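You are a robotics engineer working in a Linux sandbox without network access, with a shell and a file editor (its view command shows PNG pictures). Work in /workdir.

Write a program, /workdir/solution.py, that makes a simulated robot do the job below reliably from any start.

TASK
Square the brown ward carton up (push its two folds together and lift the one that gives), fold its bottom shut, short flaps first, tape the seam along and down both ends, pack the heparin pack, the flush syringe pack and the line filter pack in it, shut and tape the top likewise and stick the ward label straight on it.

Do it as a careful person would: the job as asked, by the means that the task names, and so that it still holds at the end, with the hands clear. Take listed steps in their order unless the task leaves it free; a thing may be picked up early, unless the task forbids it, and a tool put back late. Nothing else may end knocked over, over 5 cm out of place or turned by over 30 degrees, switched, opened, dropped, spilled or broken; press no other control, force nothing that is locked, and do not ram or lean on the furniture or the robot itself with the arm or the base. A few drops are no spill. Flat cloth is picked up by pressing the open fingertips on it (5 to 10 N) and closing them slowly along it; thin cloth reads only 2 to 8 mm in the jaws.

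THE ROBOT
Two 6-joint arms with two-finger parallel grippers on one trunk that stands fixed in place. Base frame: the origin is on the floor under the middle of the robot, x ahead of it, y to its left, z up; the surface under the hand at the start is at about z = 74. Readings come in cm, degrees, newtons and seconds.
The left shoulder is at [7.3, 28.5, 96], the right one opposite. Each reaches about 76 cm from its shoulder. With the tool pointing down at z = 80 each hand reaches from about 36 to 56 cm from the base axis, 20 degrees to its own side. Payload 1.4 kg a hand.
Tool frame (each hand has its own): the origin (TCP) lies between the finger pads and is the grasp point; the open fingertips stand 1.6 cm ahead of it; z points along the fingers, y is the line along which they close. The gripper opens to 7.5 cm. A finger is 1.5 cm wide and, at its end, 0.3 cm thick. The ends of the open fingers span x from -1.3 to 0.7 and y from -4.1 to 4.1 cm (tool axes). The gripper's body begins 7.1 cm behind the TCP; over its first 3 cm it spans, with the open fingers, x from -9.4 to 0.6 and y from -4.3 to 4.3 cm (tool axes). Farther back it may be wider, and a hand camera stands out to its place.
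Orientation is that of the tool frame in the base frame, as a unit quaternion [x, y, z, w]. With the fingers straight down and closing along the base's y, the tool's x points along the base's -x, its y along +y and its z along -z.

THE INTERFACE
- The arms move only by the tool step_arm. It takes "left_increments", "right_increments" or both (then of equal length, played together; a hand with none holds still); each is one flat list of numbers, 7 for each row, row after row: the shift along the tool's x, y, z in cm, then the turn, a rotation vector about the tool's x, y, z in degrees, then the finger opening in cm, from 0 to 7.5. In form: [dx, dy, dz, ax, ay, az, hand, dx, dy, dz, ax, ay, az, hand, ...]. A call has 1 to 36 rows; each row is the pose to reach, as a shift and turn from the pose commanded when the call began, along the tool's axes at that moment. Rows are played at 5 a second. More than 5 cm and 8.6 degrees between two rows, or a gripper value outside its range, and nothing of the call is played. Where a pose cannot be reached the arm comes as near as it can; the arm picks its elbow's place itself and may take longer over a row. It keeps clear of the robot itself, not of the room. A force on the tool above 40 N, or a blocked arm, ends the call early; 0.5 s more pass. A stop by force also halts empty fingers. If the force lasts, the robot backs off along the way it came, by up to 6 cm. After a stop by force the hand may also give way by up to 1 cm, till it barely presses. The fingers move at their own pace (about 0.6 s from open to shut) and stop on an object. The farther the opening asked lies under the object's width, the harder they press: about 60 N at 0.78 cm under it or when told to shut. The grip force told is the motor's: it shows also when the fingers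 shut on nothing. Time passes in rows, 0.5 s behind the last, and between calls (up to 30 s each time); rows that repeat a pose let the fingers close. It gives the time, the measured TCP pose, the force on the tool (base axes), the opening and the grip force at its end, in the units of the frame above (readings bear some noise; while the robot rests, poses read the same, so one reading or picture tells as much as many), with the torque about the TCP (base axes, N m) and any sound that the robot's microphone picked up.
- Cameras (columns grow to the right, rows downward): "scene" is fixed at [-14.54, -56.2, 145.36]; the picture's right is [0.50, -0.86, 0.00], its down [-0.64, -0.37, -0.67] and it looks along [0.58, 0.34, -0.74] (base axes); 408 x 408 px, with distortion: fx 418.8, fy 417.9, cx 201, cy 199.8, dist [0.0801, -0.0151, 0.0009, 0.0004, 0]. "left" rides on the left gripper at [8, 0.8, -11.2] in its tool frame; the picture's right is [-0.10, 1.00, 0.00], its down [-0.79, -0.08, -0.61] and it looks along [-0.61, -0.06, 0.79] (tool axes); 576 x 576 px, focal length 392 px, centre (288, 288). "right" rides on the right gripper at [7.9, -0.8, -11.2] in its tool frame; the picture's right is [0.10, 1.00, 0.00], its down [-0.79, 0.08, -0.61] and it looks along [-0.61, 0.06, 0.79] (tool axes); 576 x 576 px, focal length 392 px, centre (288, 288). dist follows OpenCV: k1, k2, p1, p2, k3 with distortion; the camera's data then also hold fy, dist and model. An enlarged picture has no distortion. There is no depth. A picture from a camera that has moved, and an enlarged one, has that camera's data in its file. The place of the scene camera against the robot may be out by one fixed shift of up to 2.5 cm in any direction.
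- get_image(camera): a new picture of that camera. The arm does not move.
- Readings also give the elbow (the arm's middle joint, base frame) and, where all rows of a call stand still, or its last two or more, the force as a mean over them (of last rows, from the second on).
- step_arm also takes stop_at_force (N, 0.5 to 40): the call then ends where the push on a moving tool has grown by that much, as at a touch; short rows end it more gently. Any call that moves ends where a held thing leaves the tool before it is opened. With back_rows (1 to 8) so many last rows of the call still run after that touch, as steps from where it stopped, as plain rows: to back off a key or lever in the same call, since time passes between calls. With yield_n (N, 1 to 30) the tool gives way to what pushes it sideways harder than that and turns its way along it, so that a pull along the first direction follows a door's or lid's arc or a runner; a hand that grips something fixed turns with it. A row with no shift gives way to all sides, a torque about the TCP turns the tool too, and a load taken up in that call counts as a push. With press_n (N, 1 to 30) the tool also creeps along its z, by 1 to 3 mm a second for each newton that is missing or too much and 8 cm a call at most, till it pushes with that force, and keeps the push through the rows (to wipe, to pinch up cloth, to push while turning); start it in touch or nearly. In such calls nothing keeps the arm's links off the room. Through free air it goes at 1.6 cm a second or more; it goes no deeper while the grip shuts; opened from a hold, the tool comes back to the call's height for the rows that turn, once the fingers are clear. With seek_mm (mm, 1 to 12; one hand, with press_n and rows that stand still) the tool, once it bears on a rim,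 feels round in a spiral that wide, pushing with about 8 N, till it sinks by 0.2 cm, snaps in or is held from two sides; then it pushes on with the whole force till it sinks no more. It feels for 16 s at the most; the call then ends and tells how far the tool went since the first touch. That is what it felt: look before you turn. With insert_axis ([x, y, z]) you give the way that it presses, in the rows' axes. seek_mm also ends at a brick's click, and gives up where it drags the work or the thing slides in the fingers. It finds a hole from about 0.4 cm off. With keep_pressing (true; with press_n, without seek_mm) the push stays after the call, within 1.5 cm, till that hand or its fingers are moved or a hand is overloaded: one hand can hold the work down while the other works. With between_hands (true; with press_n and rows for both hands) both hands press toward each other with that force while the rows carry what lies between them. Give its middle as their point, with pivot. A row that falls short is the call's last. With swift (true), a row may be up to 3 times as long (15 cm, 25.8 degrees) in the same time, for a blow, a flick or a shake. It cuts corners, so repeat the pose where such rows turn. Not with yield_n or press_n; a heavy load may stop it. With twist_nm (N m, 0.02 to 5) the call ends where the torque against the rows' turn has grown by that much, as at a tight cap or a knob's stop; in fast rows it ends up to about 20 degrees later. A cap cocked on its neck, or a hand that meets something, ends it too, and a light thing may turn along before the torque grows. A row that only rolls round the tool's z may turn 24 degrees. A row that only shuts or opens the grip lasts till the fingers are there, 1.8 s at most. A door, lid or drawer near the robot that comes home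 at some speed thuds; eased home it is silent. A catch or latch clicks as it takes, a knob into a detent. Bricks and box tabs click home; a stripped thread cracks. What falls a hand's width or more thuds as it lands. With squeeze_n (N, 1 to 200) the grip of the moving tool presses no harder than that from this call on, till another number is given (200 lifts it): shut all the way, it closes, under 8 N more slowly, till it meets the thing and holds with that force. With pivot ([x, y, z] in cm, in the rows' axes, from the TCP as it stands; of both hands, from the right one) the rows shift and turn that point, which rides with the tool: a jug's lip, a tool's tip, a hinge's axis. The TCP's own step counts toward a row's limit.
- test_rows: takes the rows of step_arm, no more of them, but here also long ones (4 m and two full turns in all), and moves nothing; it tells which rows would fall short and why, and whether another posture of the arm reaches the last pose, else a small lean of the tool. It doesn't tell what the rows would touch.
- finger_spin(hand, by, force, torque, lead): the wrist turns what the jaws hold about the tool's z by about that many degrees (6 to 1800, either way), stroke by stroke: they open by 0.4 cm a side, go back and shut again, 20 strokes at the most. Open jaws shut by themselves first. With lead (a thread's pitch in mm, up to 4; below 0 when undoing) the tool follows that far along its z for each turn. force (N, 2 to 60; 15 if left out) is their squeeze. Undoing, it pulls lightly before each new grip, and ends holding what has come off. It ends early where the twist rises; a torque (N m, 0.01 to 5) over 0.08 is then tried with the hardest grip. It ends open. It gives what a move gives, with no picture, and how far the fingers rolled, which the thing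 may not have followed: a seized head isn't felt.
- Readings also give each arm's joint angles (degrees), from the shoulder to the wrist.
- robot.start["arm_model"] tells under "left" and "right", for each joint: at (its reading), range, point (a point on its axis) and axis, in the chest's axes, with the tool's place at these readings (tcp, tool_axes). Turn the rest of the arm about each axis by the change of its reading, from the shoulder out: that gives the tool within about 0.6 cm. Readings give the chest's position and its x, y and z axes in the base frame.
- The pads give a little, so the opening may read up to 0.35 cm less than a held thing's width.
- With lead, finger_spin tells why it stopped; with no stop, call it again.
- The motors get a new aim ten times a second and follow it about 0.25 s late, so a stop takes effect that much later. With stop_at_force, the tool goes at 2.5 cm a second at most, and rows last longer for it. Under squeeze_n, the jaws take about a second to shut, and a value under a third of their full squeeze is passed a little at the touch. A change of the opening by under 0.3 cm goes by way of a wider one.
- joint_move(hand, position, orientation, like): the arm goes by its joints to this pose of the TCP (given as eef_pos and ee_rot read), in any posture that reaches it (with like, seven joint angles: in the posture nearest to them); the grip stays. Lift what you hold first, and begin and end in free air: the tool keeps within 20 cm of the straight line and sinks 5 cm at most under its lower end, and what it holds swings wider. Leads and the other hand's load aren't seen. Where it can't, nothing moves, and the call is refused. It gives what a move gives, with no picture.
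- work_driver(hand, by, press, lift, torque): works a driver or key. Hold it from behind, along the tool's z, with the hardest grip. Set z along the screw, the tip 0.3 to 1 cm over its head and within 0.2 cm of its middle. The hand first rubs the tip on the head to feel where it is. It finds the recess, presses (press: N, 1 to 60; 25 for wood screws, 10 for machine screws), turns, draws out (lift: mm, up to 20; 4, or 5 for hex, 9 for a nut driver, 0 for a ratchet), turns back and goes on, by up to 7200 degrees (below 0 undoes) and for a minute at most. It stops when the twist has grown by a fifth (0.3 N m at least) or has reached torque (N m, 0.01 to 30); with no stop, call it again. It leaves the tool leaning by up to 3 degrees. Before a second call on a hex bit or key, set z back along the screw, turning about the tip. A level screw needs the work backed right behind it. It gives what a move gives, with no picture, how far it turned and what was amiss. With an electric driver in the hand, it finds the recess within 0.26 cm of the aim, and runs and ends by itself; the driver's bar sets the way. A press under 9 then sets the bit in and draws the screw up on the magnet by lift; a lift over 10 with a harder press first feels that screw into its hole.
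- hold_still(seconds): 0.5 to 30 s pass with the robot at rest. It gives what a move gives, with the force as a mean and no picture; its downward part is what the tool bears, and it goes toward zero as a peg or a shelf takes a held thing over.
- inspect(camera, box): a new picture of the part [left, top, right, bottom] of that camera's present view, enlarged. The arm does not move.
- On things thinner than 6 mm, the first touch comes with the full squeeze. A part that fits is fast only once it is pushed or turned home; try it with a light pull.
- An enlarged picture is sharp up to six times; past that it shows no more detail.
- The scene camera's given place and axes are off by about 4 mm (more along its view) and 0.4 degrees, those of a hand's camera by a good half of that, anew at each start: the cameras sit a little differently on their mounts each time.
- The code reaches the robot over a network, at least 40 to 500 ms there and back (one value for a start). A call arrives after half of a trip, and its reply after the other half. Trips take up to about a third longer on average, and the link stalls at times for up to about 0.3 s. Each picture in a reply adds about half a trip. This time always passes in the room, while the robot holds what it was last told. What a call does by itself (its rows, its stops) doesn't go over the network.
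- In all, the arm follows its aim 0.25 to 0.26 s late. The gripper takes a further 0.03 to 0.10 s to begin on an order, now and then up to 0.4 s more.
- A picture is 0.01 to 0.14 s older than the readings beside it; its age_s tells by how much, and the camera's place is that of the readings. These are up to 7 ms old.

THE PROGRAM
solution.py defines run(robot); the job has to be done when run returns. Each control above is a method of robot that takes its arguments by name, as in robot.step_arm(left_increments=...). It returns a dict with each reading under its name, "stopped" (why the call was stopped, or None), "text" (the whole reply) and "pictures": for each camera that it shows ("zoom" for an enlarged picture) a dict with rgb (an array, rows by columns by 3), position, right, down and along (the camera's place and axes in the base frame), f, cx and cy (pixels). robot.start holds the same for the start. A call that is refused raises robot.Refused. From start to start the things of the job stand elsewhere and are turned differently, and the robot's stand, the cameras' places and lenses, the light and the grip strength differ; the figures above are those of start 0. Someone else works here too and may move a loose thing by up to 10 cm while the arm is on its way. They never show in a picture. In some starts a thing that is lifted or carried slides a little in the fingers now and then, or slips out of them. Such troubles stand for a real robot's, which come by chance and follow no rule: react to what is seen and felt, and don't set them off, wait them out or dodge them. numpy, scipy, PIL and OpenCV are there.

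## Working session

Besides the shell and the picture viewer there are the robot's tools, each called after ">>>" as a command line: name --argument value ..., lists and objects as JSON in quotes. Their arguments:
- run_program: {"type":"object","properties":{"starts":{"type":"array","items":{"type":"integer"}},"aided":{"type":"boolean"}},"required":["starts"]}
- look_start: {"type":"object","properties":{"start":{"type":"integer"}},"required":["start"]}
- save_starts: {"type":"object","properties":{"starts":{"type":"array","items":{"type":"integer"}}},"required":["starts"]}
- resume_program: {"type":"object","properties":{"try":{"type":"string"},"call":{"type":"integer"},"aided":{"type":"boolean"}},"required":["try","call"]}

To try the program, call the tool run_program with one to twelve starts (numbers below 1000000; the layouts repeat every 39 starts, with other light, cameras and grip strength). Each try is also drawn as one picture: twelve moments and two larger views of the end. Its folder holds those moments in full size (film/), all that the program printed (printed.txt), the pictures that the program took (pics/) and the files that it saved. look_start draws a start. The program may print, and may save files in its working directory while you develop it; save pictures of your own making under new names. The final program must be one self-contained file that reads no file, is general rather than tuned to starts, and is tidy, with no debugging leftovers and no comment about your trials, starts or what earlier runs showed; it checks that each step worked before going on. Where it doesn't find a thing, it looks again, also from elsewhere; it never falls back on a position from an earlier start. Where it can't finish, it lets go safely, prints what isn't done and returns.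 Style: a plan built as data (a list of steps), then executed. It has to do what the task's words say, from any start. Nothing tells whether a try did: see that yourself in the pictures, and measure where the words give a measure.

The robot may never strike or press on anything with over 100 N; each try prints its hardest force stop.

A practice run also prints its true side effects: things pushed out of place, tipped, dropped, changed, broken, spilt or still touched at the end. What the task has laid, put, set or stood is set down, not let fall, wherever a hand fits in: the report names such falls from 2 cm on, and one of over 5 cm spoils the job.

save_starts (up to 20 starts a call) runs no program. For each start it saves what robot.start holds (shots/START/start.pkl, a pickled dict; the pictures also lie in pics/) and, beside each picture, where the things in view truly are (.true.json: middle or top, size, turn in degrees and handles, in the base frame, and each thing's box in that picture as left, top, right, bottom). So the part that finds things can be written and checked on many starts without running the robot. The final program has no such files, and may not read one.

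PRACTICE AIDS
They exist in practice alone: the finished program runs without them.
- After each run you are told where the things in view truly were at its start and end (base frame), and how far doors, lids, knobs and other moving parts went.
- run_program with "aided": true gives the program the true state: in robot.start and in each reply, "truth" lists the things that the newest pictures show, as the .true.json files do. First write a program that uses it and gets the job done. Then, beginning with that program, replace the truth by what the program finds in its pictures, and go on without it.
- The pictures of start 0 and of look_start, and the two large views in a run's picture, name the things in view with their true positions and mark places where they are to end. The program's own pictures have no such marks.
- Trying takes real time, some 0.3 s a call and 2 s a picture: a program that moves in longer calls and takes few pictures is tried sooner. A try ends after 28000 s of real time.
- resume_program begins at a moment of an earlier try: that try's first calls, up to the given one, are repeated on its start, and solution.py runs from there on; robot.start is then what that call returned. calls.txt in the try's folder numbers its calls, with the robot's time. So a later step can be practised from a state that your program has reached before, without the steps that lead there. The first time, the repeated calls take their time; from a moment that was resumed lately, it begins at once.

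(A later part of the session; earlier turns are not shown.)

```bash
cd /workdir; cat src/d_vision.py src/e_things.py
```

```text
# ---------------------------------------------------------------- pictures

def ramp(value, low, high):
    return np.clip((value - low) / (high - low), 0, 1)


def sample(image, pixels, outside=0.0):
    pixels = np.asarray(pixels, np.float32)
    return cv2.remap(image, pixels[..., 0], pixels[..., 1], cv2.INTER_LINEAR, borderValue=outside)


class View:
    """A hand camera's picture, split by colour. The hand truly stands a little off its reading: self.error tells how."""

    def __init__(self, picture, hand, read, width, other_balls, calibration, tables):
        self.hand, self.tool, self.rgb = hand, calibration.true(hand, read), picture['rgb']
        given = Pose(picture['position'], np.column_stack([picture[k] for k in ('right', 'down', 'along')]))
        self.camera = self.tool @ calibration.mount(hand, read.inverse() @ given)
        self.focal, self.centre = picture['f'], np.array([picture['cx'], picture['cy']])
        self.eye, self.error, self.offset = self.camera, np.zeros(6), calibration.offset.copy()
        self.slopes = calibration.slopes(hand, self.tool, self.camera)
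        red, green, blue = cv2.split(np.log(cv2.GaussianBlur(self.rgb.astype(np.float32), (0, 0), 0.8) + 1))
        warm, cool, light = red - green, blue - green, (red + green + blue) / 3
        greenish = (warm + cool < -0.12) & (warm < 0) & (cool > -0.3) & (light > 3.8)
        if greenish.sum() > 4000 or hand not in tables:
            tables.setdefault(hand, []).append([np.median(part[greenish]) if greenish.any() else usual
                                                for part, usual in ((warm, -0.12), (cool, -0.09), (light, 4.7))])
        table = np.median(tables[hand], axis=0).astype(np.float32)
        warm, cool, self.light = warm - table[0], cool - table[1], light - table[2]
        self.orange, lit = warm - cool, ramp(self.light, -1.25, -0.95)
        self.colour = {
            'table': ramp(np.hypot(warm, cool), 0.13, 0.07) * lit,
            'card': ramp(warm, 0.17, 0.27) * ramp(cool + 0.1 * warm, -0.11, -0.19) * ramp(warm + cool, 0.45, 0.33) * lit,
            'tape': ramp(self.orange, 0.8, 0.95) * ramp(cool, -0.25, -0.35) * ramp(self.light, -2.3, -2),
            'red': ramp(warm + cool, 0.42, 0.6) * lit,
            'green': ramp(warm + cool, -0.2, -0.4) * ramp(cool, 0, -0.1) * lit,
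            'blue': ramp(cool - warm, 0.25, 0.45) * ramp(cool, 0.15, 0.25) * lit,
            'white': ramp(np.hypot(warm - 0.17, cool - 0.05), 0.17, 0.11) * ramp(self.light, -0.3, -0.1),
            'dark': 1 - ramp(self.light, -0.85, -0.6)}
        self.colour['pack'] = (1 - self.colour['table']) * (1 - self.colour['card']) * ramp(self.light, -0.85, -0.6)
        plain = self.colour['table'] + self.colour['card'] + self.colour['tape'] + self.colour['red'] < 0.5
        robot = (self.paint([box.corners() for box in TRUNK.values()]) | self.blot(other_balls, 1.5)) & plain
        fingers = self.blot(arm_balls(hand, self.tool, width)[:20], 1.3) & (self.light < -0.7)
        fingers[430:, 40:540] = 1
        robot = cv2.morphologyEx(robot | fingers, cv2.MORPH_OPEN, np.ones((3, 3)))
        self.open = 1 - cv2.dilate(robot, np.ones((5, 5))).astype(np.float32)

    def blot(self, balls, margin):
        canvas = np.zeros(self.light.shape, np.uint8)
        for ball, place in zip(balls, self.camera.local(balls[:, :3])):
            if place[2] > ball[3] + 1:
                middle = np.clip(self.centre + self.focal * place[:2] / place[2], -5000, 5000)
                radius = self.focal * (ball[3] + margin) * np.linalg.norm(place) / place[2] ** 2 + 8
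                cv2.circle(canvas, tuple(int(k) for k in middle), int(min(radius, 3000)), 1, -1)
        return canvas

    def true(self, pose, error=None):
        """Where something that rides on the hand truly is."""
        error = self.error if error is None else error
        return pose.turned(error[:3], self.tool.p) + error[3:]

    def adjust(self, error):
        self.error = np.array(error)
        self.eye = self.true(self.camera)

    def project(self, points, error=None):
        local = (self.eye if error is None else self.true(self.camera, error)).local(points)
        return self.centre + self.focal * local[..., :2] / np.maximum(local[..., 2:], 1)

    def ground(self, pixels, height):
        """Where the rays through these pixels meet a level plane."""
        rays = np.insert((np.asarray(pixels, float) - self.centre) / self.focal, 2, 1, axis=-1) @ self.eye.R.T
        return self.eye.p + rays * ((height - self.eye.p[2]) / np.minimum(rays[..., 2:], -0.05))

    def outline(self, corners):
        """The outline of a convex body in the picture, cut off in front of the lens."""
        local = self.eye.local(corners)
        front, behind = local[local[:, 2] > 2], local[local[:, 2] <= 2]
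        if len(behind) and len(front):
            share = (front[:, None, 2:] - 2) / (front[:, None, 2:] - behind[None, :, 2:])
            front = np.vstack([front, (front[:, None] + (behind[None] - front[:, None]) * share).reshape(-1, 3)])
        return cv2.convexHull(np.float32(self.centre + self.focal * front[:, :2] / front[:, 2:]))[:, 0] if len(front) else None

    def paint(self, bodies, scale=1, inks=None):
        canvas = np.zeros((self.rgb.shape[0] // scale, self.rgb.shape[1] // scale), np.uint8)
        for k, outline in enumerate(map(self.outline, bodies)):
            if outline is not None:
                cv2.fillConvexPoly(canvas, np.int32((outline + 0.5) * 16 / scale - 8), inks[k] if inks else 1, shift=4)
        return canvas

    def evidence(self, colour, scale, screens=()):
        """For each pixel of a smaller picture, how much it speaks for (+1) or against (-1) this colour."""
        size = self.rgb.shape[1] // scale, self.rgb.shape[0] // scale
        evidence = cv2.resize((2 * self.colour[colour] - 1) * self.open, size, interpolation=cv2.INTER_AREA)
        return np.where(self.paint([box.corners() for box in screens], scale), np.maximum(evidence, 0), evidence)

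    def without(self, boxes):
        """The same view with the pale pixels of these boxes taken out."""
        view, pale = copy(self), cv2.dilate(np.uint8(self.colour['pack'] > 0.5), np.ones((3, 3)))
        view.open = self.open * (1 - self.paint([box.corners() for box in boxes]) * pale)
        return view


def agreement(views, parts, screens=()):
    """How many points of the parts' outline the pictures bear out, and their share of those in view."""
    marks = np.vstack([edge_marks(view, parts, 3, screens) for view in views])
    found = marks[marks[:, 8] == 0, 7] > 0
    return found.sum(), found.sum() / max(1, len(found))


def edge_marks(view, parts, reach, screens=()):
    """Points on the visible edges of the (colour, box) parts, and where the picture has the edge, up to 'reach' pixels off.

    Gives rows of: two corner numbers, the share between them, the edge's normal, the place found and a weight."""
    eye, corners = view.eye, [box.corners() for _, box in parts]
    covered = {colour: view.paint([c for c, part in zip(corners, parts) if part[0] == colour]).astype(np.float32) for colour, _ in parts}
    steps, marks, first = np.arange(-reach - 3, reach + 4), [], 0
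    for (colour, box), points in zip(parts, corners):
        first += len(points)
        depth, pixels = eye.local(points)[:, 2], view.project(points)
        if depth.min() < 1.5:
            continue
        hull = cv2.convexHull(np.float32(pixels), returnPoints=False)[:, 0]
        rows = [(i, j, (k + 0.5) / count) for i, j in zip(hull, np.roll(hull, -1))
                for count in [min(60, int(np.linalg.norm(pixels[i] - pixels[j]) / 7 + 0.4))] for k in range(count)]
        if not rows:
            continue
        rows = np.array(rows)
        i, j, share = rows[:, 0].astype(int), rows[:, 1].astype(int), rows[:, 2:]
        spots = points[i] + (points[j] - points[i]) * share
        place, along = view.project(spots), pixels[j] - pixels[i]
        normal = along[:, ::-1] * [1, -1] / np.linalg.norm(along, axis=1)[:, None]
        normal *= np.sign(((place - pixels.mean(axis=0)) * normal).sum(axis=1))[:, None]
        line = place[:, None] + normal[:, None] * steps[None, :, None]
        clear = sample(view.open, line) > 0.9
        seen = clear[:, reach:reach + 7].all(axis=1)
        for other in [part[1] for part in parts if part[1] is not box and type(part[1]) is Box] + list(screens):
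            seen &= ~other.hides(eye.p, spots)
        inner = sample(covered[colour], line[:, reach + 6:reach + 7])[:, 0] > 0.5
        profile = np.where(inner[:, None], sample(view.light, line) * 5, sample(view.colour[colour], line))
        fall = sum(profile[:, 3 - k:len(steps) - 3 - k] - profile[:, 3 + k:len(steps) - 3 + k] for k in (1, 2, 3)) / 3
        fall = np.where(inner[:, None], np.minimum(np.abs(fall), 0.5) + 0.05 * np.abs(fall), fall)
        fall *= clear[:, :-6] & clear[:, 6:]
        best = np.argmax(fall * (1 - 0.3 * (steps[3:-3] / reach) ** 2), axis=1)
        weight = (fall.max(axis=1) > 0.3) * np.where(inner, 0.4 * (reach < 9), 1)
        found = place + normal * (best - reach)[:, None]
        marks.append(np.column_stack([i + first - len(points), j + first - len(points), share, normal, found, weight, inner])[seen])
    return np.vstack(marks) if marks else np.zeros((0, 9))


class Fit:
    """Fits the numbers of a model so that its edges lie on those of the pictures; with a calibration, also the views' errors."""

    def __init__(self, views, model, guess, spread, calibration=None, reaches=(14, 9, 6, 4, 3), screens=(), start=None):
        self.views, self.model, count = views, model, len(guess)
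        state = np.concatenate([guess if start is None else start] + [view.error for view in views]).astype(float)
        prior, firmness = np.array(guess, float), np.diag(np.array(spread, float) ** -2)
        if calibration:
            links = np.vstack([view.slopes for view in views])
            doubt = calibration.doubt + np.diag(calibration.DRIFT ** 2)
            expected = np.concatenate([view.slopes @ (calibration.offset - view.offset) for view in views])
            scatter = links @ doubt @ links.T + np.diag(np.tile(calibration.EACH_VIEW, len(views)) ** 2)
            prior, firmness = np.r_[prior, expected], block_diag(firmness, np.linalg.inv(scatter))
        free = len(prior)
        for reach in reaches:
            parts = model(state[:count])
            marks = [edge_marks(view, parts, reach, screens) for view in views]
            weight = np.vstack(marks)[:, 7]
            miss = self.misses(state, marks)
            slopes = np.column_stack([(self.misses(state + step, marks) - miss) / 0.01 for step in np.eye(len(state))[:free] * 0.01])
            for _ in range(4):
                trust = weight / (1 + (miss / (0.4 * reach)) ** 2) ** 1.5 / 16
                curvature = slopes.T * trust @ slopes + firmness
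                state[:free] -= np.linalg.solve(curvature, slopes.T * trust @ miss + firmness @ (state[:free] - prior))
                miss = self.misses(state, marks)
            for view, error in zip(views, state[count:].reshape(-1, 6)):
                view.adjust(error)
        left = np.linalg.inv(curvature)
        self.values, self.doubt = state[:count], np.sqrt(np.diag(left))[:count]
        self.count, self.match = agreement(views, model(self.values), screens)
        if calibration:
            gain = doubt @ links.T @ np.linalg.inv(scatter)
            self.learned = calibration.offset + gain @ (state[count:] - expected), doubt - gain @ (scatter - left[count:, count:]) @ gain.T

    def misses(self, state, marks):
        count = len(state) - 6 * len(self.views)
        corners, misses = np.vstack([box.corners() for _, box in self.model(state[:count])]), []
        for view, error, rows in zip(self.views, state[count:].reshape(-1, 6), marks):
            one, two = corners[rows[:, 0].astype(int)], corners[rows[:, 1].astype(int)]
            misses.append(((view.project(one + (two - one) * rows[:, 2:3], error) - rows[:, 5:7]) * rows[:, 3:5]).sum(axis=1))
        return np.concatenate(misses)


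def climb(score, start, steps, rounds=5):
    """A pattern search for the highest score."""
    here, steps = np.array(start, float), np.array(steps, float)
    best = score(here)
    for _ in range(rounds):
        for _ in range(12):
            before = here
            for step in np.diag(steps)[steps > 0]:
                for trial in (here + step, here - step):
                    value = score(trial)
                    if value > best:
                        here, best = trial, value
                        break
            if here is before:
                break
            value = score(2 * here - before)
            if value > best:
                here, best = 2 * here - before, value
        steps = steps / 2
    return best, here


LENS, SIGHT = np.array([8, 0, -11.2]), unit([-0.25, 0, 1])


class Eyes(Mover):
    def __init__(self, robot):
        super().__init__(robot)
        self.tables = {}

    def look(self, *hands):
        return [View(self.call('get_image', camera=hand)['pictures'][hand], hand, self.read(hand), self.width(hand),
                     arm_balls(OTHER[hand], self.pose(OTHER[hand]), self.width(OTHER[hand])), self.calibration, self.tables)
                for hand in hands]

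    def learn(self, fit):
        self.calibration.offset, self.calibration.doubt = fit.learned
        for hand in SIDE:
            self.take_stock(hand)

    def watch(self, hand, target, distance=32, pitch=70, opening=None, facing=ZERO):
        """Takes a picture with the target well in view; if it faces one way, from that side."""
        def poses(choice):
            return [placing(target, choice[0], LENS + SIGHT * choice[1])]

        rolls = range(-105, 106, 15) if facing.any() else range(-60, 61, 30)
        choices = [(cost + abs(more) * 0.06 + 8 * facing @ R @ SIGHT, (R, distance + more)) for more in (-10, -5, 0, 5, 10, 18)
                   for cost, R in postures(hand, target, range(-30, 31, 15), range(30, 91, 10), rolls, pitch)]
        self.travel(hand, *poses(self.choose(hand, choices, poses, enough=3, opening=opening)), opening)
        return self.look(hand)


# ---------------------------------------------------------------- the things of the job, as (colour, box) parts about a foot on the table

PACKS = {'heparin pack': ('blue', (10, 5.2, 4.2)), 'flush syringe pack': ('green', (13, 4.6, 3.6)), 'line filter pack': ('red', (7.5, 5, 4))}
HUB = np.array([3.8, 0.8, 5.4])
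SHAPES = {
    'flat carton': [('card', Box(Pose([0, 0, 0.2]), (36.7, 25.3, 0.3))),
                    ('card', Box(Pose([-7.45, 0, 1.1]), (21.8, 25.3, 0.3))),
                    ('card', Box(Pose([10.95, 0, 0.85], turn(Y * 2)), (14.8, 25.3, 0.3)))],
    'tape gun': [('red', Box(Pose([-9.5, -1.75, 2.9]), (11.6, 2.2, 3.0))),
                 ('dark', Drum(Pose([14.15, -5, 2.9]), (2.4, 2.4, 5.2))),
                 ('tape', Box(level(11.0, -1.5, 2.9, -58), (6.6, 0.1, 4.8))),
                 ('tape', Drum(Pose(HUB - Z * 2.5), (10.5, 10.5, 4.8))),
                 ('red', Drum(Pose(HUB), (7, 7, 0.1)))],
    'ward label': [('dark', Box(Pose([0, 2.6, 3.7]), (11.6, 11.2, 7.4))),
                   ('white', Box(Pose([0, 0, 7.5]), (7.6, 11.4, 0.05)))],
    **{name: [('pack', Box(Pose(Z * size[2] / 2), size))] for name, (_, size) in PACKS.items()}}
BALLS = {name: np.vstack([box.balls() for _, box in parts]) for name, parts in SHAPES.items()}
MARKS = {'flat carton': ('card', 0.8), 'tape gun': ('red', HUB[2]), 'ward label': ('dark', 5),
         **{name: (colour, size[2] - 0.7) for name, (colour, size) in PACKS.items()}}


def foot(place):
    return level(place[0], place[1], TABLE, place[2])


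def parts_of(name, place):
    """The parts of a thing that has this pose, or lies at this (x, y, yaw)."""
    frame = place if isinstance(place, Pose) else foot(place)
    return [(colour, type(box)(frame @ box.pose, box.size)) for colour, box in SHAPES[name]]


class Cover:
    """Scores how well parts cover the pixels of their colours."""

    def __init__(self, views, colours, scale=4, screens=()):
        self.views, self.colours, self.scale = views, list(colours), scale
        self.evidence = [[view.evidence(colour, scale, screens) for colour in self.colours] for view in views]

    def sums(self, parts):
        """The evidence under the parts, and how many pixels that can be seen they cover."""
        total = area = 0
        corners = [box.corners() for _, box in parts]
        for view, evidence in zip(self.views, self.evidence):
            canvas = view.paint(corners, self.scale, [1 + self.colours.index(colour) for colour, _ in parts])
            left, top, width, height = cv2.boundingRect(canvas)
            window = np.s_[top:top + height, left:left + width]
            for k, layer in enumerate(evidence):
                under = layer[window][canvas[window] == k + 1]
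                total, area = total + under.sum(), area + np.abs(under).sum()
        return total, area


def blobs(views, colour, height):
    """The middles and areas (cm2) of the patches of a colour, taken to lie at this height over the table."""
    found = []
    for view in views:
        mask = cv2.morphologyEx(np.uint8(view.colour[colour] * view.open > 0.5), cv2.MORPH_OPEN, np.ones((2, 2)))
        _, _, stats, middles = cv2.connectedComponentsWithStats(mask)
        for pixels, middle in zip(stats[1:, 4], middles[1:]):
            if pixels > 12:
                here, right, down = view.ground([middle, middle + [1, 0], middle + [0, 1]], TABLE + height)
                if np.linalg.norm(here - view.eye.p) < 80:
                    found.append((here, pixels * abs(cross(right - here, down - here)[2])))
    return sorted(found, key=lambda blob: -blob[1])


def search(views, name, allowed, guess=None, screens=()):
    """The place (x, y, yaw) at which a thing explains the pictures best, and the share of its pixels that agree."""
    colour, height = MARKS[name]
    least = {'card': 60, 'dark': 15}.get(colour, 12 if name == 'tape gun' else 0.4)
    seeds = []
    for spot, area in blobs(views, colour, height):
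        if area > least and allowed(spot) and all(np.linalg.norm(spot - seed) > 3 for seed in seeds):
            seeds.append(spot)
    anchor = HUB[:2] if name == 'tape gun' else np.zeros(2)
    cover = Cover(views, {colour for colour, _ in SHAPES[name]}, 2 if name in PACKS else 4, screens)

    def placed(values):
        return np.r_[values[:2] - turn(Z * values[2])[:2, :2] @ anchor, values[2]]

    def score(values):
        return cover.sums(parts_of(name, placed(values)))[0]

    period = 360 if name in ('tape gun', 'ward label') else 180
    starts = [(*seed[:2], yaw) for seed in seeds[:7] for yaw in range(0, period, 30)]
    tries = sorted((climb(score, start, (2.5, 2.5, 15), 1) for start in starts), key=lambda pair: -pair[0])[:6]
    starts = [values for _, values in tries] + ([] if guess is None else [np.r_[level(*guess[:2], 0, guess[2]).at(*anchor, 0)[:2], guess[2]]])
    best = None
    for total, values in (climb(score, start, (1.2, 1.2, 8), 3) for start in starts):
        parts = parts_of(name, placed(values))
        share = 0.5 + 0.5 * total / max(1, cover.sums(parts)[1])
        if name in PACKS:
            bands = [(view.colour[colour] * view.paint([parts[0][1].corners()])).sum() for view in views]
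            total *= min(1, sum(bands) / (0.04 * max(total, 1) * 4))
        askew = name == 'flat carton' and guess is not None and abs(wrap(values[2] - guess[2], 180)) > 50
        if total > 30 and allowed(values) and not askew and (best is None or total * share ** 4 > best[0]):
            best = total * share ** 4, placed(values), share
    return best and best[1:]


# ---------------------------------------------------------------- the table and what stands on it for good

CELL = 0.5
GRID = np.stack(np.meshgrid(np.arange(-30, 110, CELL), np.arange(-100, 70, CELL), [TABLE], indexing='ij'), axis=-1)[:, :, 0]


def floor_plan(views):
    """For each cell of the table's plane: whether any view shows bare table there, and whether any shows white."""
    bare, white = np.zeros((2, *GRID.shape[:2]), np.float32)
    for view in views:
        pixels = view.project(GRID)
        near = (view.eye.local(GRID)[..., 2] > 5) & (np.linalg.norm(GRID - view.camera.p, axis=2) < 80)
        for plan, colour in ((bare, 'table'), (white, 'white')):
            np.maximum(plan, sample(view.colour[colour] * view.open, pixels) * near, out=plan)
    bare = cv2.morphologyEx(np.uint8(bare > 0.6), cv2.MORPH_OPEN, np.ones((5, 5)))
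    _, patches, stats, _ = cv2.connectedComponentsWithStats(bare)
    bare = (stats[patches, 4] * CELL ** 2 > 80) & (patches > 0)
    return bare, (white > 0.5) & ~bare


class Desk:
    """The table's frame (x away from the robot, y to the left), its edges, the walls behind and to the left, and the leaflet."""

    def __init__(self, views, carton):
        bare, white = floor_plan(views)
        cells = GRID[bare]
        rim = GRID[bare & (cv2.dilate(np.uint8(white), np.ones((5, 5))) > 0)]

        def straight(yaw):
            return sum((rim @ axis > np.percentile(cells @ axis, 99.8) - 1.5).sum() for axis in (heading(yaw), heading(yaw + 90)))

        self.yaw = max(np.arange(-50, 51) + bearing(carton), key=straight)
        self.frame = level(0, 0, TABLE, self.yaw)
        (self.front, _, _), (self.back, self.left, _) = np.percentile(self.frame.local(cells), (0.1, 99.9), axis=0)
        self.boxes = {'left wall': Box(self.frame @ Pose([0, self.left + 21, 50]), (400, 40, 100)),
                      'back wall': Box(self.frame @ Pose([self.back + 21, 0, 50]), (40, 400, 100)),
                      'leaflet': self.leaflet(np.float32(white) - bare, self.frame.local([*carton[:2], 0]))}

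    def margin(self, points):
        """How far the points lie inside the table's edges."""
        x, y, _ = np.moveaxis(self.frame.local(points), -1, 0)
        return np.min([x - self.front, self.back - x, self.left - y], axis=0)

    def leaflet(self, whiteness, carton):
        """It stands like a tent behind the carton: a straight white foot with bare table before it and beside it."""
        spots = np.stack(np.meshgrid(*[np.arange(-26, 26.1, CELL)] * 2, [0], indexing='ij'), axis=-1)[:, :, 0]
        depth, side, _ = np.moveaxis(self.frame.local(GRID), 2, 0)
        possible = (depth < self.back - 8) & (depth > carton[0] + 10) & (abs(side - carton[1]) < 28)
        yaws, scores = np.arange(-24, 25, 3) + self.yaw, []
        for yaw in yaws:
            x, y, _ = np.moveaxis(spots @ turn(Z * yaw), 2, 0)
            kernel = np.where(abs(y) < 21, np.sign(x) * (abs(x) < 3), -1.0 * ((x > 0) & (x < 5) & (abs(y) < 25)))
            scores.append(cv2.filter2D(whiteness, -1, kernel / np.abs(kernel).sum()) * possible)
        k, i, j = np.unravel_index(np.argmax(scores), np.shape(scores))
        return Box(level(*GRID[i, j], yaws[k]) @ Pose(ZERO, turn(Y * 20)) @ Pose([8, 0, 10]), (16, 43, 37))


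# ---------------------------------------------------------------- the carton once it stands

WALLS = {'near': (0, 11, 15, 0), 'inner': (90, 7.5, 22, 0.4), 'far': (180, 11, 15, 0), 'outer': (270, 7.5, 22, 0.4)}
FLAP, CARD = 7.5, 0.35
ON_FLAPS, ON_BOTTOM = 17.8, 10.8
# For each flap: the hand that twists it in, how far, and its grips in the flap's frame with their costs.
PINCHES = {wall: ('right', 52, [(abs(lean - 20) * 0.01 + abs(along) * 0.05, Pose([0, along * s, 6], axes([0, s * sin(lean), -cos(lean)], y=-X * s)))
                                for lean in range(0, 41, 10) for along in (0, -2, -4)]) for wall, s in (('far', 1), ('near', -1))}
PINCHES.update({wall: ('left', 83, [(abs(pitch - 15) * 0.02, Pose([0, -9.3 * s, 5.8], turn(Z * -90 * s) @ pointing(180, pitch)))
                                    for pitch in range(0, 41, 5)]) for wall, s in (('inner', 1), ('outer', -1))})


class Carton:
    """Its frame lies on the upper rim, with x toward the end near the left arm and y toward the robot.

    The values are x, y, yaw, how far it is out of square, and how far the four upper flaps are folded in."""

    def __init__(self, values, height):
        self.values, self.height = np.array(values, float), height
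        self.frame = level(values[0], values[1], TABLE + height, values[2])
        self.folds = dict(zip(WALLS, self.values[4:]))

    def folded(self, **folds):
        return Carton([*self.values[:4], *{**self.folds, **folds}.values()], self.height)

    def hinge(self, wall):
        """A frame on the wall's upper hinge, with x outward."""
        yaw, distance, _, rise = WALLS[wall]
        to_middle, outward = (self.values[3], 0) if rise else (0, self.values[3])
        return self.frame @ level(*heading(yaw + to_middle)[:2] * distance, rise, yaw + outward)

    def flap(self, wall, fold=None):
        """The same frame turned with the flap, which runs along z."""
        return self.hinge(wall) @ Pose(ZERO, turn(Y * -(self.folds[wall] if fold is None else fold)))

    def boxes(self):
        boxes = {}
        for wall, (_, _, width, rise) in WALLS.items():
            tall = self.height + rise
            boxes['carton %s wall' % wall] = Box(self.hinge(wall) @ Pose(Z * -tall / 2), (CARD, width + 0.2, tall))
            boxes['carton %s flap' % wall] = Box(self.flap(wall) @ Pose(Z * (FLAP / 2 - 0.1)), (CARD, width - 0.6, FLAP))
        return boxes

    def parts(self):
        return [('card', box) for box in self.boxes().values()]
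```

```bash
cd /workdir; cat src/f_scene.py src/g_slide.py src/k_turn.py
```

```text
# ---------------------------------------------------------------- keeping track of things

POSTS = [('right', -68, 19, 98, 98, 0), ('left', -32, 34, 106, 70, 0), ('right', -25, 21, 100, 92, 25), ('right', 15, 26, 104, 78, -25),
         ('right', 12, 32, 110, 62, 0), ('right', -55, 24, 103, 80, 0), ('left', -52, 34, 107, 70, 20), ('left', -60, 26, 102, 86, -20)]
MORE_POSTS = [('left', 0, 22, 99, 94, 0), ('left', -15, 27, 104, 76, 0), ('left', 5, 27, 104, 76, 0), ('left', -30, 26, 100, 92, 0),
              ('left', 25, 27, 104, 76, 0), ('left', -40, 42, 106, 62, 0), ('right', -90, 22, 100, 90, 0), ('right', -40, 30, 104, 76, 0),
              ('right', 0, 40, 104, 66, 0)]


class Scene(Eyes):
    def __init__(self, robot):
        super().__init__(robot)
        self.places, self.desk, self.carton = {}, None, None

    def put(self, name, place):
        """Notes where a thing lies on the table; None, if it no longer does."""
        self.places.pop(name, None)
        self.things = {key: box for key, box in self.things.items() if not key.startswith(name)}
        if place is not None:
            self.places[name] = np.array(place, float)
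            self.things.update({'%s %d' % (name, k): box for k, (_, box) in enumerate(parts_of(name, place))})

    def stand(self, carton):
        self.carton = carton
        self.things = {key: box for key, box in self.things.items() if not key.startswith('carton')}
        if carton:
            self.things.update(carton.boxes())

    def screens(self):
        return list(self.carton.boxes().values()) if self.carton else []

    def spot(self, views, name):
        """Looks for a thing in the pictures, on this job's part of the table."""
        def allowed(point):
            point = [point[0], point[1], TABLE]
            near = name not in self.places or np.hypot(*(self.places[name][:2] - point[:2])) < 26
            return near and self.desk.margin(point) > -2 and (name not in PACKS or self.desk.frame.local(point)[1] > self.desk.border + 15)

        if name in PACKS:
            others = [parts_of(other, place)[0][1] for other, place in self.places.items() if other in PACKS and other != name]
            views = [view.without(others) for view in views]
        found = search(views, name, allowed, self.places.get(name), self.screens())
        if not found or found[1] < (0.8 if name in PACKS else 0.68):
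            return None
        period = 360 if name in ('tape gun', 'ward label') else 180
        usual = self.places[name][2] if name in self.places else self.desk.yaw + 90
        return np.r_[found[0][:2], usual + wrap(found[0][2] - usual, period)]

    def refine(self, views, fresh):
        """Fits all things to the pictures, starting from these fresh places. False, if the pictures do not bear those out."""
        guess = {**self.places, **fresh}

        def model(values):
            return [part for name, place in zip(guess, values.reshape(-1, 3)) for part in parts_of(name, place)]

        spread = [(3, 3, 10) if name in fresh else (1, 1, 3) for name in guess]
        fit = Fit(views, model, np.ravel(list(guess.values())), np.ravel(spread), self.calibration, screens=self.screens())
        places, doubts = (dict(zip(guess, numbers.reshape(-1, 3))) for numbers in (fit.values, fit.doubt))
        for name in fresh:
            others = [box for other in places if other != name for _, box in parts_of(other, places[other]) if type(box) is Box]
            count, share = agreement(views, parts_of(name, places[name]), self.screens() + others)
            if count < 12 or share < 0.45 or doubts[name][2] > 5:
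                return False
        self.learn(fit)
        for name, place in places.items():
            self.put(name, place)
        return True

    def survey(self):
        self.things, views = {'what may stand on the table': Box(Pose([50, 0, 80]), (200, 200, 12))}, []
        for hand, *numbers in POSTS:
            self.travel(hand, post(hand, *numbers), 0)
            views += self.look(hand)
        more = list(MORE_POSTS)
        while not self.map_table(views):
            free = [(hand, *numbers) for hand, *numbers in more if self.gauge(hand)([post(hand, *numbers)])[0] > 1]
            if not free:
                raise Trouble('could not find: ' + ', '.join(name for name in SHAPES if name not in self.places))
            for hand, *numbers in free[:2]:
                more.remove((hand, *numbers))
                self.travel(hand, post(hand, *numbers))
                views += self.look(hand)

    def map_table(self, views):
        """Finds the table and all the things in the pictures; True, if none is missing."""
        found = search(views, 'flat carton', lambda point: True)
        if not found:
            return False
        fit = Fit(views, lambda place: parts_of('flat carton', place), found[0], (5, 5, 10), self.calibration, (40, 28, 18, 10, 6, 4, 3))
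        self.desk, self.places = Desk(views, fit.values), {}
        self.things.update(self.desk.boxes)
        views = [view.without(self.desk.boxes.values()) for view in views]
        self.places['flat carton'] = np.r_[fit.values[:2], self.desk.yaw + 90 + wrap(fit.values[2] - self.desk.yaw - 90, 180)]
        for name in ['tape gun', 'ward label', *PACKS, *PACKS]:
            self.places.pop(name, None)
            place = self.spot(views, name)
            if place is not None:
                self.places[name] = place
            elif name not in PACKS:
                return False
            if name == 'tape gun':
                self.desk.border = self.desk.frame.local(carried(foot(place), BALLS[name])[:, :3])[:, 1].min() - 7
        if len(self.places) < len(SHAPES):
            return False
        self.things = {**self.desk.boxes, 'other work': Box(self.desk.frame @ Pose([60, self.desk.border - 30, 0]), (200, 60, 18))}
        return self.refine(views, dict(self.places))

    def middle(self, name):
        return foot(self.places[name]).at(Z * MARKS[name][1])

    def locate(self, name, hand, views=()):
        """Finds a thing anew: in these pictures, else by looking for it from farther and farther off. Returns how far it has moved."""
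        before, views = self.places[name], list(views)
        for eye, distance in [(None, 0)] * bool(views) + [(hand, 34), (hand, 50), (OTHER[hand], 50), (hand, 62), (OTHER[hand], 62)]:
            if eye:
                if eye != hand:
                    self.rest(hand)
                views += self.watch(eye, self.middle(name), distance + 10 * (name == 'flat carton'))
                if eye != hand:
                    self.rest(eye)
            latest = [view.without(self.desk.boxes.values()) for view in views[-2:]]
            place = self.spot(latest, name)
            if place is not None and self.refine(latest, {name: place}):
                return max(np.hypot(*(self.places[name] - before)[:2]), abs(self.places[name][2] - before[2]) / 6)
        raise Trouble('the %s is nowhere to be seen' % name)

    def fit_carton(self, views, carton, loose):
        """Fits a standing carton to the pictures; loose is how far its flaps may be from where they are expected."""
        guess, spread = carton.values, np.array([5, 5, 15, 1 + loose] + [0.5 + loose] * 4)
        screens = [box for name in self.places for _, box in parts_of(name, self.places[name]) if type(box) is Box]
        cover = Cover(views, ['card'], screens=screens)

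        def model(values):
            return Carton(values, carton.height).parts()

        def covered(values):
            return cover.sums(model(values))[0] - 40 * (((values - guess) / spread) ** 2).sum()

        starts = guess + np.outer((0, -15, 15), np.eye(8)[2])
        _, values = max((climb(covered, start, (3, 3, 10, 0, 0, 0, 0, 0), 2) for start in starts), key=lambda pair: pair[0])
        fit = Fit(views, model, guess, spread, self.calibration, screens=screens, start=climb(covered, values, spread / 3, 2)[1])
        print('   carton', fit.values.round(1), fit.count, round(fit.match, 2), carton_miss(fit.values))  #dev
        return fit

    def find_carton(self, *others, loose=4):
        """Looks at the standing carton with both hands, and from other places if that is not enough.

        Others are further shapes that it may have, if a flap did not go as it should. Returns the views."""
        views = []
        for distance, pitch in ((44, 55), (36, 75), (52, 35)):
            for hand in SIDE:
                views += self.watch(hand, self.carton.frame.at(0, 0, -1), distance, pitch)
            fits = []
            for carton in (self.carton, *others):
                if not fits or fits[0][0].match < 0.9:
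                    fits.append((self.fit_carton(views[-4:], carton, loose), carton.height))
            fit, height = max(fits, key=lambda pair: pair[0].match)
            if fit.count > 50 and fit.match > 0.72 and max(fit.doubt[:3] / (1, 1, 2.5)) < 1:
                self.learn(fit)
                self.stand(Carton(fit.values, height))
                return views
        raise Trouble('the carton is not standing where it was')


# ---------------------------------------------------------------- sliding things over the table under a fingertip

STEPS = [(i, j) for i in (-1, 0, 1) for j in (-1, 0, 1) if i or j]
SHIFTS = np.stack(np.meshgrid(*[np.arange(-33, 33.1, 1.5)] * 2, [0], indexing='ij'), axis=-1)[:, :, 0]
PRESS_SPOTS = {'flat carton': [(x, y, 1.1) for x in (-8, 0, 9) for y in (-4, 4)], 'tape gun': [HUB + heading(a) * 2.4 for a in range(0, 360, 90)],
               **{name: [Z * size[2]] for name, (_, size) in PACKS.items()}}


class Slider(Scene):
    def slide_way(self, name, accept):
        """The frames along the easiest way to a place that is accepted."""
        start = foot(self.places[name])
        balls, obstacles = carried(start, BALLS[name]), Obstacles({**self.things, **(TRUNK if name in PACKS else {})}, (name,))
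        gaps = np.array([obstacles.gaps((balls + np.insert(row, 3, 0, axis=1)[:, None]).reshape(-1, 4)).min(axis=0).reshape(len(row), -1).min(axis=1)
                         for row in SHIFTS])
        spots = start.p + SHIFTS
        reach = np.min([np.linalg.norm(spots - shoulder(hand) * [1, 1, 0] - Z * TABLE, axis=2) for hand in SIDE], axis=0)
        toll = 1 + 12 * ramp(gaps, 2.5, 0) + 200 * ramp(gaps, 0, -4) + 500 * ((self.desk.margin(spots) < 4) | (reach > 69))
        cost, home = np.full(gaps.shape, np.inf), (len(gaps) // 2,) * 2
        cost[home] = 0
        for _ in range(70):
            around = np.pad(cost, 1, constant_values=np.inf)
            cost = np.min([cost] + [np.roll(around, step, (0, 1))[1:-1, 1:-1] + toll * np.hypot(*step) for step in STEPS], axis=0)
        for cell in zip(*np.unravel_index(np.argsort(cost, axis=None), cost.shape)):
            if cost[cell] < 450 and (gaps[cell] > 1.5 or cell == home) and accept(start + SHIFTS[cell]):
                cells = [cell]
                while cells[-1] != home:
                    cells.append(min((tuple(np.clip(np.add(cells[-1], step), 0, len(cost) - 1)) for step in STEPS), key=cost.__getitem__))
                shifts = np.array([SHIFTS[cell] for cell in cells[::-1]])
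                shifts[1:-1] = (shifts[:-2] + shifts[1:-1] + shifts[2:]) / 3
                return [start + shift for shift in shifts]
        return None

    def slide_poses(self, frames, choice):
        spot, R = choice
        return [placing(frame.at(spot), frame.R @ frames[0].R.T @ R, TIP) for frame in frames]

    def slide_choice(self, name, frames, **options):
        """The hand, and its spot on the thing and its axes, that suit this way best; and the room they leave."""
        flat, results = name == 'flat carton', []
        keys = [frames[k] for k in sorted({0, len(frames) // 3, 2 * len(frames) // 3, len(frames) - 1})]
        for hand in SIDE:
            point = frames[len(frames) // 2].p
            if flat:
                ways = postures(hand, point, (-40, -20, 0, 20, 40), (55, 70)) + postures(hand, point, (0,), (90,), range(-90, 91, 30))
            else:
                ways = postures(hand, point, (-36, -18, 0, 18, 36), (24, 32, 42, 54, 66, 80, 95), (-90, -45, 0, 45, 90), 66)
            choices = [(cost - 0.04 * (frames[-1].at(spot) - frames[0].at(spot)) @ frames[0].R @ unit(spot), (spot, R))
                       for cost, R in ways for spot in PRESS_SPOTS[name]]
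            results.append((*self.best(hand, choices, lambda choice: [pose + Z * 0.5 for pose in self.slide_poses(keys, choice)], enough=1.8,
                                       opening=OPEN * flat, skip=(name, 'table'), other=arm_balls(OTHER[hand], REST[OTHER[hand]], 0), **options), hand))
        _, choice, room, _, hand = max(results, key=lambda result: result[0])
        return hand, choice, room

    def slide(self, name, frames, force):
        """Slides a thing along the frames and finds it anew. Stops short where no hand can follow."""
        hand, choice, room = self.slide_choice(name, frames)
        while room < 0.3 and len(frames) > 4:
            frames = frames[:len(frames) * 2 // 3]
            hand, choice, room = self.slide_choice(name, frames)
        if room < 0.1:
            raise Trouble('no hand gets at the ' + name)
        print('   slide', name, hand, frames[0].p[:2], frames[-1].p[:2], round(frames[-1].yaw - frames[0].yaw), 'room', round(room, 1))  #dev
        self.rest(OTHER[hand])
        back = Z * 3 - choice[1][:, 2] * 3
        self.arrive(hand, self.slide_poses(frames, choice)[0] + back, OPEN * (name == 'flat carton'))
        seen = self.command[hand]
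        if self.locate(name, hand, self.look(hand)) > 2.5:
            return
        found = foot(self.places[name])
        error = found.at(choice[0]) - frames[0].at(choice[0])
        poses = [pose + error * (1 - k / len(frames)) for k, pose in enumerate(self.slide_poses(frames, choice))]
        if self.command[hand].gap(seen)[0] > 3:
            self.travel(hand, poses[0] + back)
        self.move(hand, poses[0] + Z * 1.8, speed=2)
        self.settle(hand, tries=1)
        sink = self.touch(hand, poses[0] + Z * 0.8, -Z) - 0.8
        ahead = [ZERO] + [unit(b.p - a.p + 1e-6) for a, b in zip(poses, poses[1:])]
        self.move(hand, *[pushing(hand, pose - Z * sink, (way * 0.35 - Z) * force) for pose, way in zip(poses, ahead)], speed=1.2, spin=3, rows=2)
        self.move(hand, poses[-1] + Z * 1.5, poses[-1] + back, speed=1.5)
        self.put(name, (*frames[-1].p[:2], self.places[name][2] + wrap(frames[-1].yaw - frames[0].yaw)))
        self.locate(name, hand, self.look(hand))

    def shift_until(self, name, accept, force=7):
        """Slides a thing until its place is accepted; accept(frame, slack) is asked with more slack for a place yet to be reached."""
        for _ in range(5):
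            if accept(foot(self.places[name]), 0):
                return
            frames = self.slide_way(name, lambda frame: accept(frame, 1))
            if not frames:
                raise Trouble('there is no way to slide the ' + name)
            self.slide(name, frames, force)
        raise Trouble('the %s does not slide where it should' % name)


# ---------------------------------------------------------------- carrying the carton between both hands

SECTION = np.array([(0, y, z) for y in (-7.7, 7.7) for z in (5.6, -12.8)])
CLAMP_FORCE, CLAMP_OPENING = 7, {'left': 5, 'right': 0}


def axle(place, roll, lift=0):
    """A level frame in the middle of the carton, when that is rolled by this angle from standing on its flaps."""
    return foot(place) + Z * (lift - (SECTION @ turn(X * roll).T)[:, 2].min())


def on_end(hand, frame, R, roll, out):
    """A hand at its end wall. The left one turns the carton with two fingertips; the right one is only a pivot."""
    if hand == 'left':
        return frame @ placing(X * (11.2 + out), turn(X * roll) @ R, np.array([-1, 0, 1.6]))
    return frame @ placing(X * -(11.2 + out), R, TIP)


class Carrier(Taper):
    def carry(self, start, goal, first, last):
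        """Clamps the carton by its end walls and carries it from start to goal, while rolling it from the first to the last angle."""
        shares = np.linspace(0, 1, 31 if first != last else 16)
        keys = [(axle(start + (goal - start) * share, first + (last - first) * share, np.interp(share, (0, 0.14, 0.86, 1), (0, 1.5, 1.5, 0))),
                 (last - first) * (share - 0.5)) for share in shares]
        ways = {'left': [(abs(pitch - 33) * 0.03 + abs(roll) * 0.01, turn(X * roll) @ pointing(180, pitch))
                         for pitch in (25, 33, 41) for roll in range(-45, 46, 15)],
                'right': [((1 - pointing(azimuth, pitch)[0, 2]) * 3 + abs(roll) * 0.003, pointing(azimuth, pitch, roll))
                          for azimuth in range(-72, 1, 6) for pitch in range(10, 61, 10) for roll in range(-100, 101, 20)]}

        def poses(hand, R, keys, out):
            return [on_end(hand, frame, R, roll, out) for frame, roll in keys]

        chosen = {}
        for hand in SIDE:
            sweep = {'sweep': Drum(keys[len(keys) // 2][0] @ Pose(ZERO, turn(Y * 90)), (30, 30, 16 if any(goal != start) else 20))}
            chosen[hand] = self.choose(hand, ways[hand], lambda R: poses(hand, R, keys[::len(keys) // 2], 0) + poses(hand, R, keys[::len(keys) - 1], 3),
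                                       opening=CLAMP_OPENING[hand], skip=('carton', 'arm'), extra=sweep, enough=1.2)
            print('   clamp', hand, chosen[hand][:, 2], chosen[hand][:, 0])  #dev
        for hand in SIDE:
            self.travel(hand, *poses(hand, chosen[hand], keys[:1], 3), CLAMP_OPENING[hand])
        self.settle(*SIDE, tries=1)
        closing = [(2, 0), (1, 0), (0, 0), (0, 0.25), (0, 0.5), (0, 0.75), (0, 1)]
        script = [(keys[0], *step) for step in closing] + [(key, 0, 1) for key in keys] + [(keys[-1], *step) for step in closing[::-1] + [(3, 0)]]
        self.play({hand: [(pushing(hand, *poses(hand, chosen[hand], [key], out), key[0].R[:, 0] * -SIDE[hand] * CLAMP_FORCE * share), CLAMP_OPENING[hand])
                          for key, out, share in script] for hand in SIDE})
        peek(self, 'carried')  #dev

    def straighten(self, name):
        """Brings the carton to the site of this name, if it stands off it."""
        site = getattr(self, name)
        for _ in range(3):
            here, roll = self.carton.values[:3], 180 * (self.carton.height == ON_BOTTOM)
            if np.hypot(*(here - site)[:2]) < 2.5 and abs(here[2] - site[2]) < 4.5:
                return
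            self.carry(here, site, roll, roll)
            self.stand(Carton([*site, *self.carton.values[3:]], self.carton.height))
            self.find_carton()
        raise Trouble('the carton does not stay at its site')

    def turn_over(self):
        """Two quarter turns stand the carton on its taped bottom."""
        self.carry(self.carton.values[:3], self.turn_site, 0, 90)
        self.stand(None)
        self.things['carton'] = Drum(axle(self.turn_site, 90) @ Pose(ZERO, turn(Y * 90)), (27, 27, 22))
        self.carry(self.turn_site, self.turn_site, 90, 180)
        self.stand(Carton([*self.turn_site, 0, 0, 0, 0, 0], ON_BOTTOM))
        self.find_carton()
```

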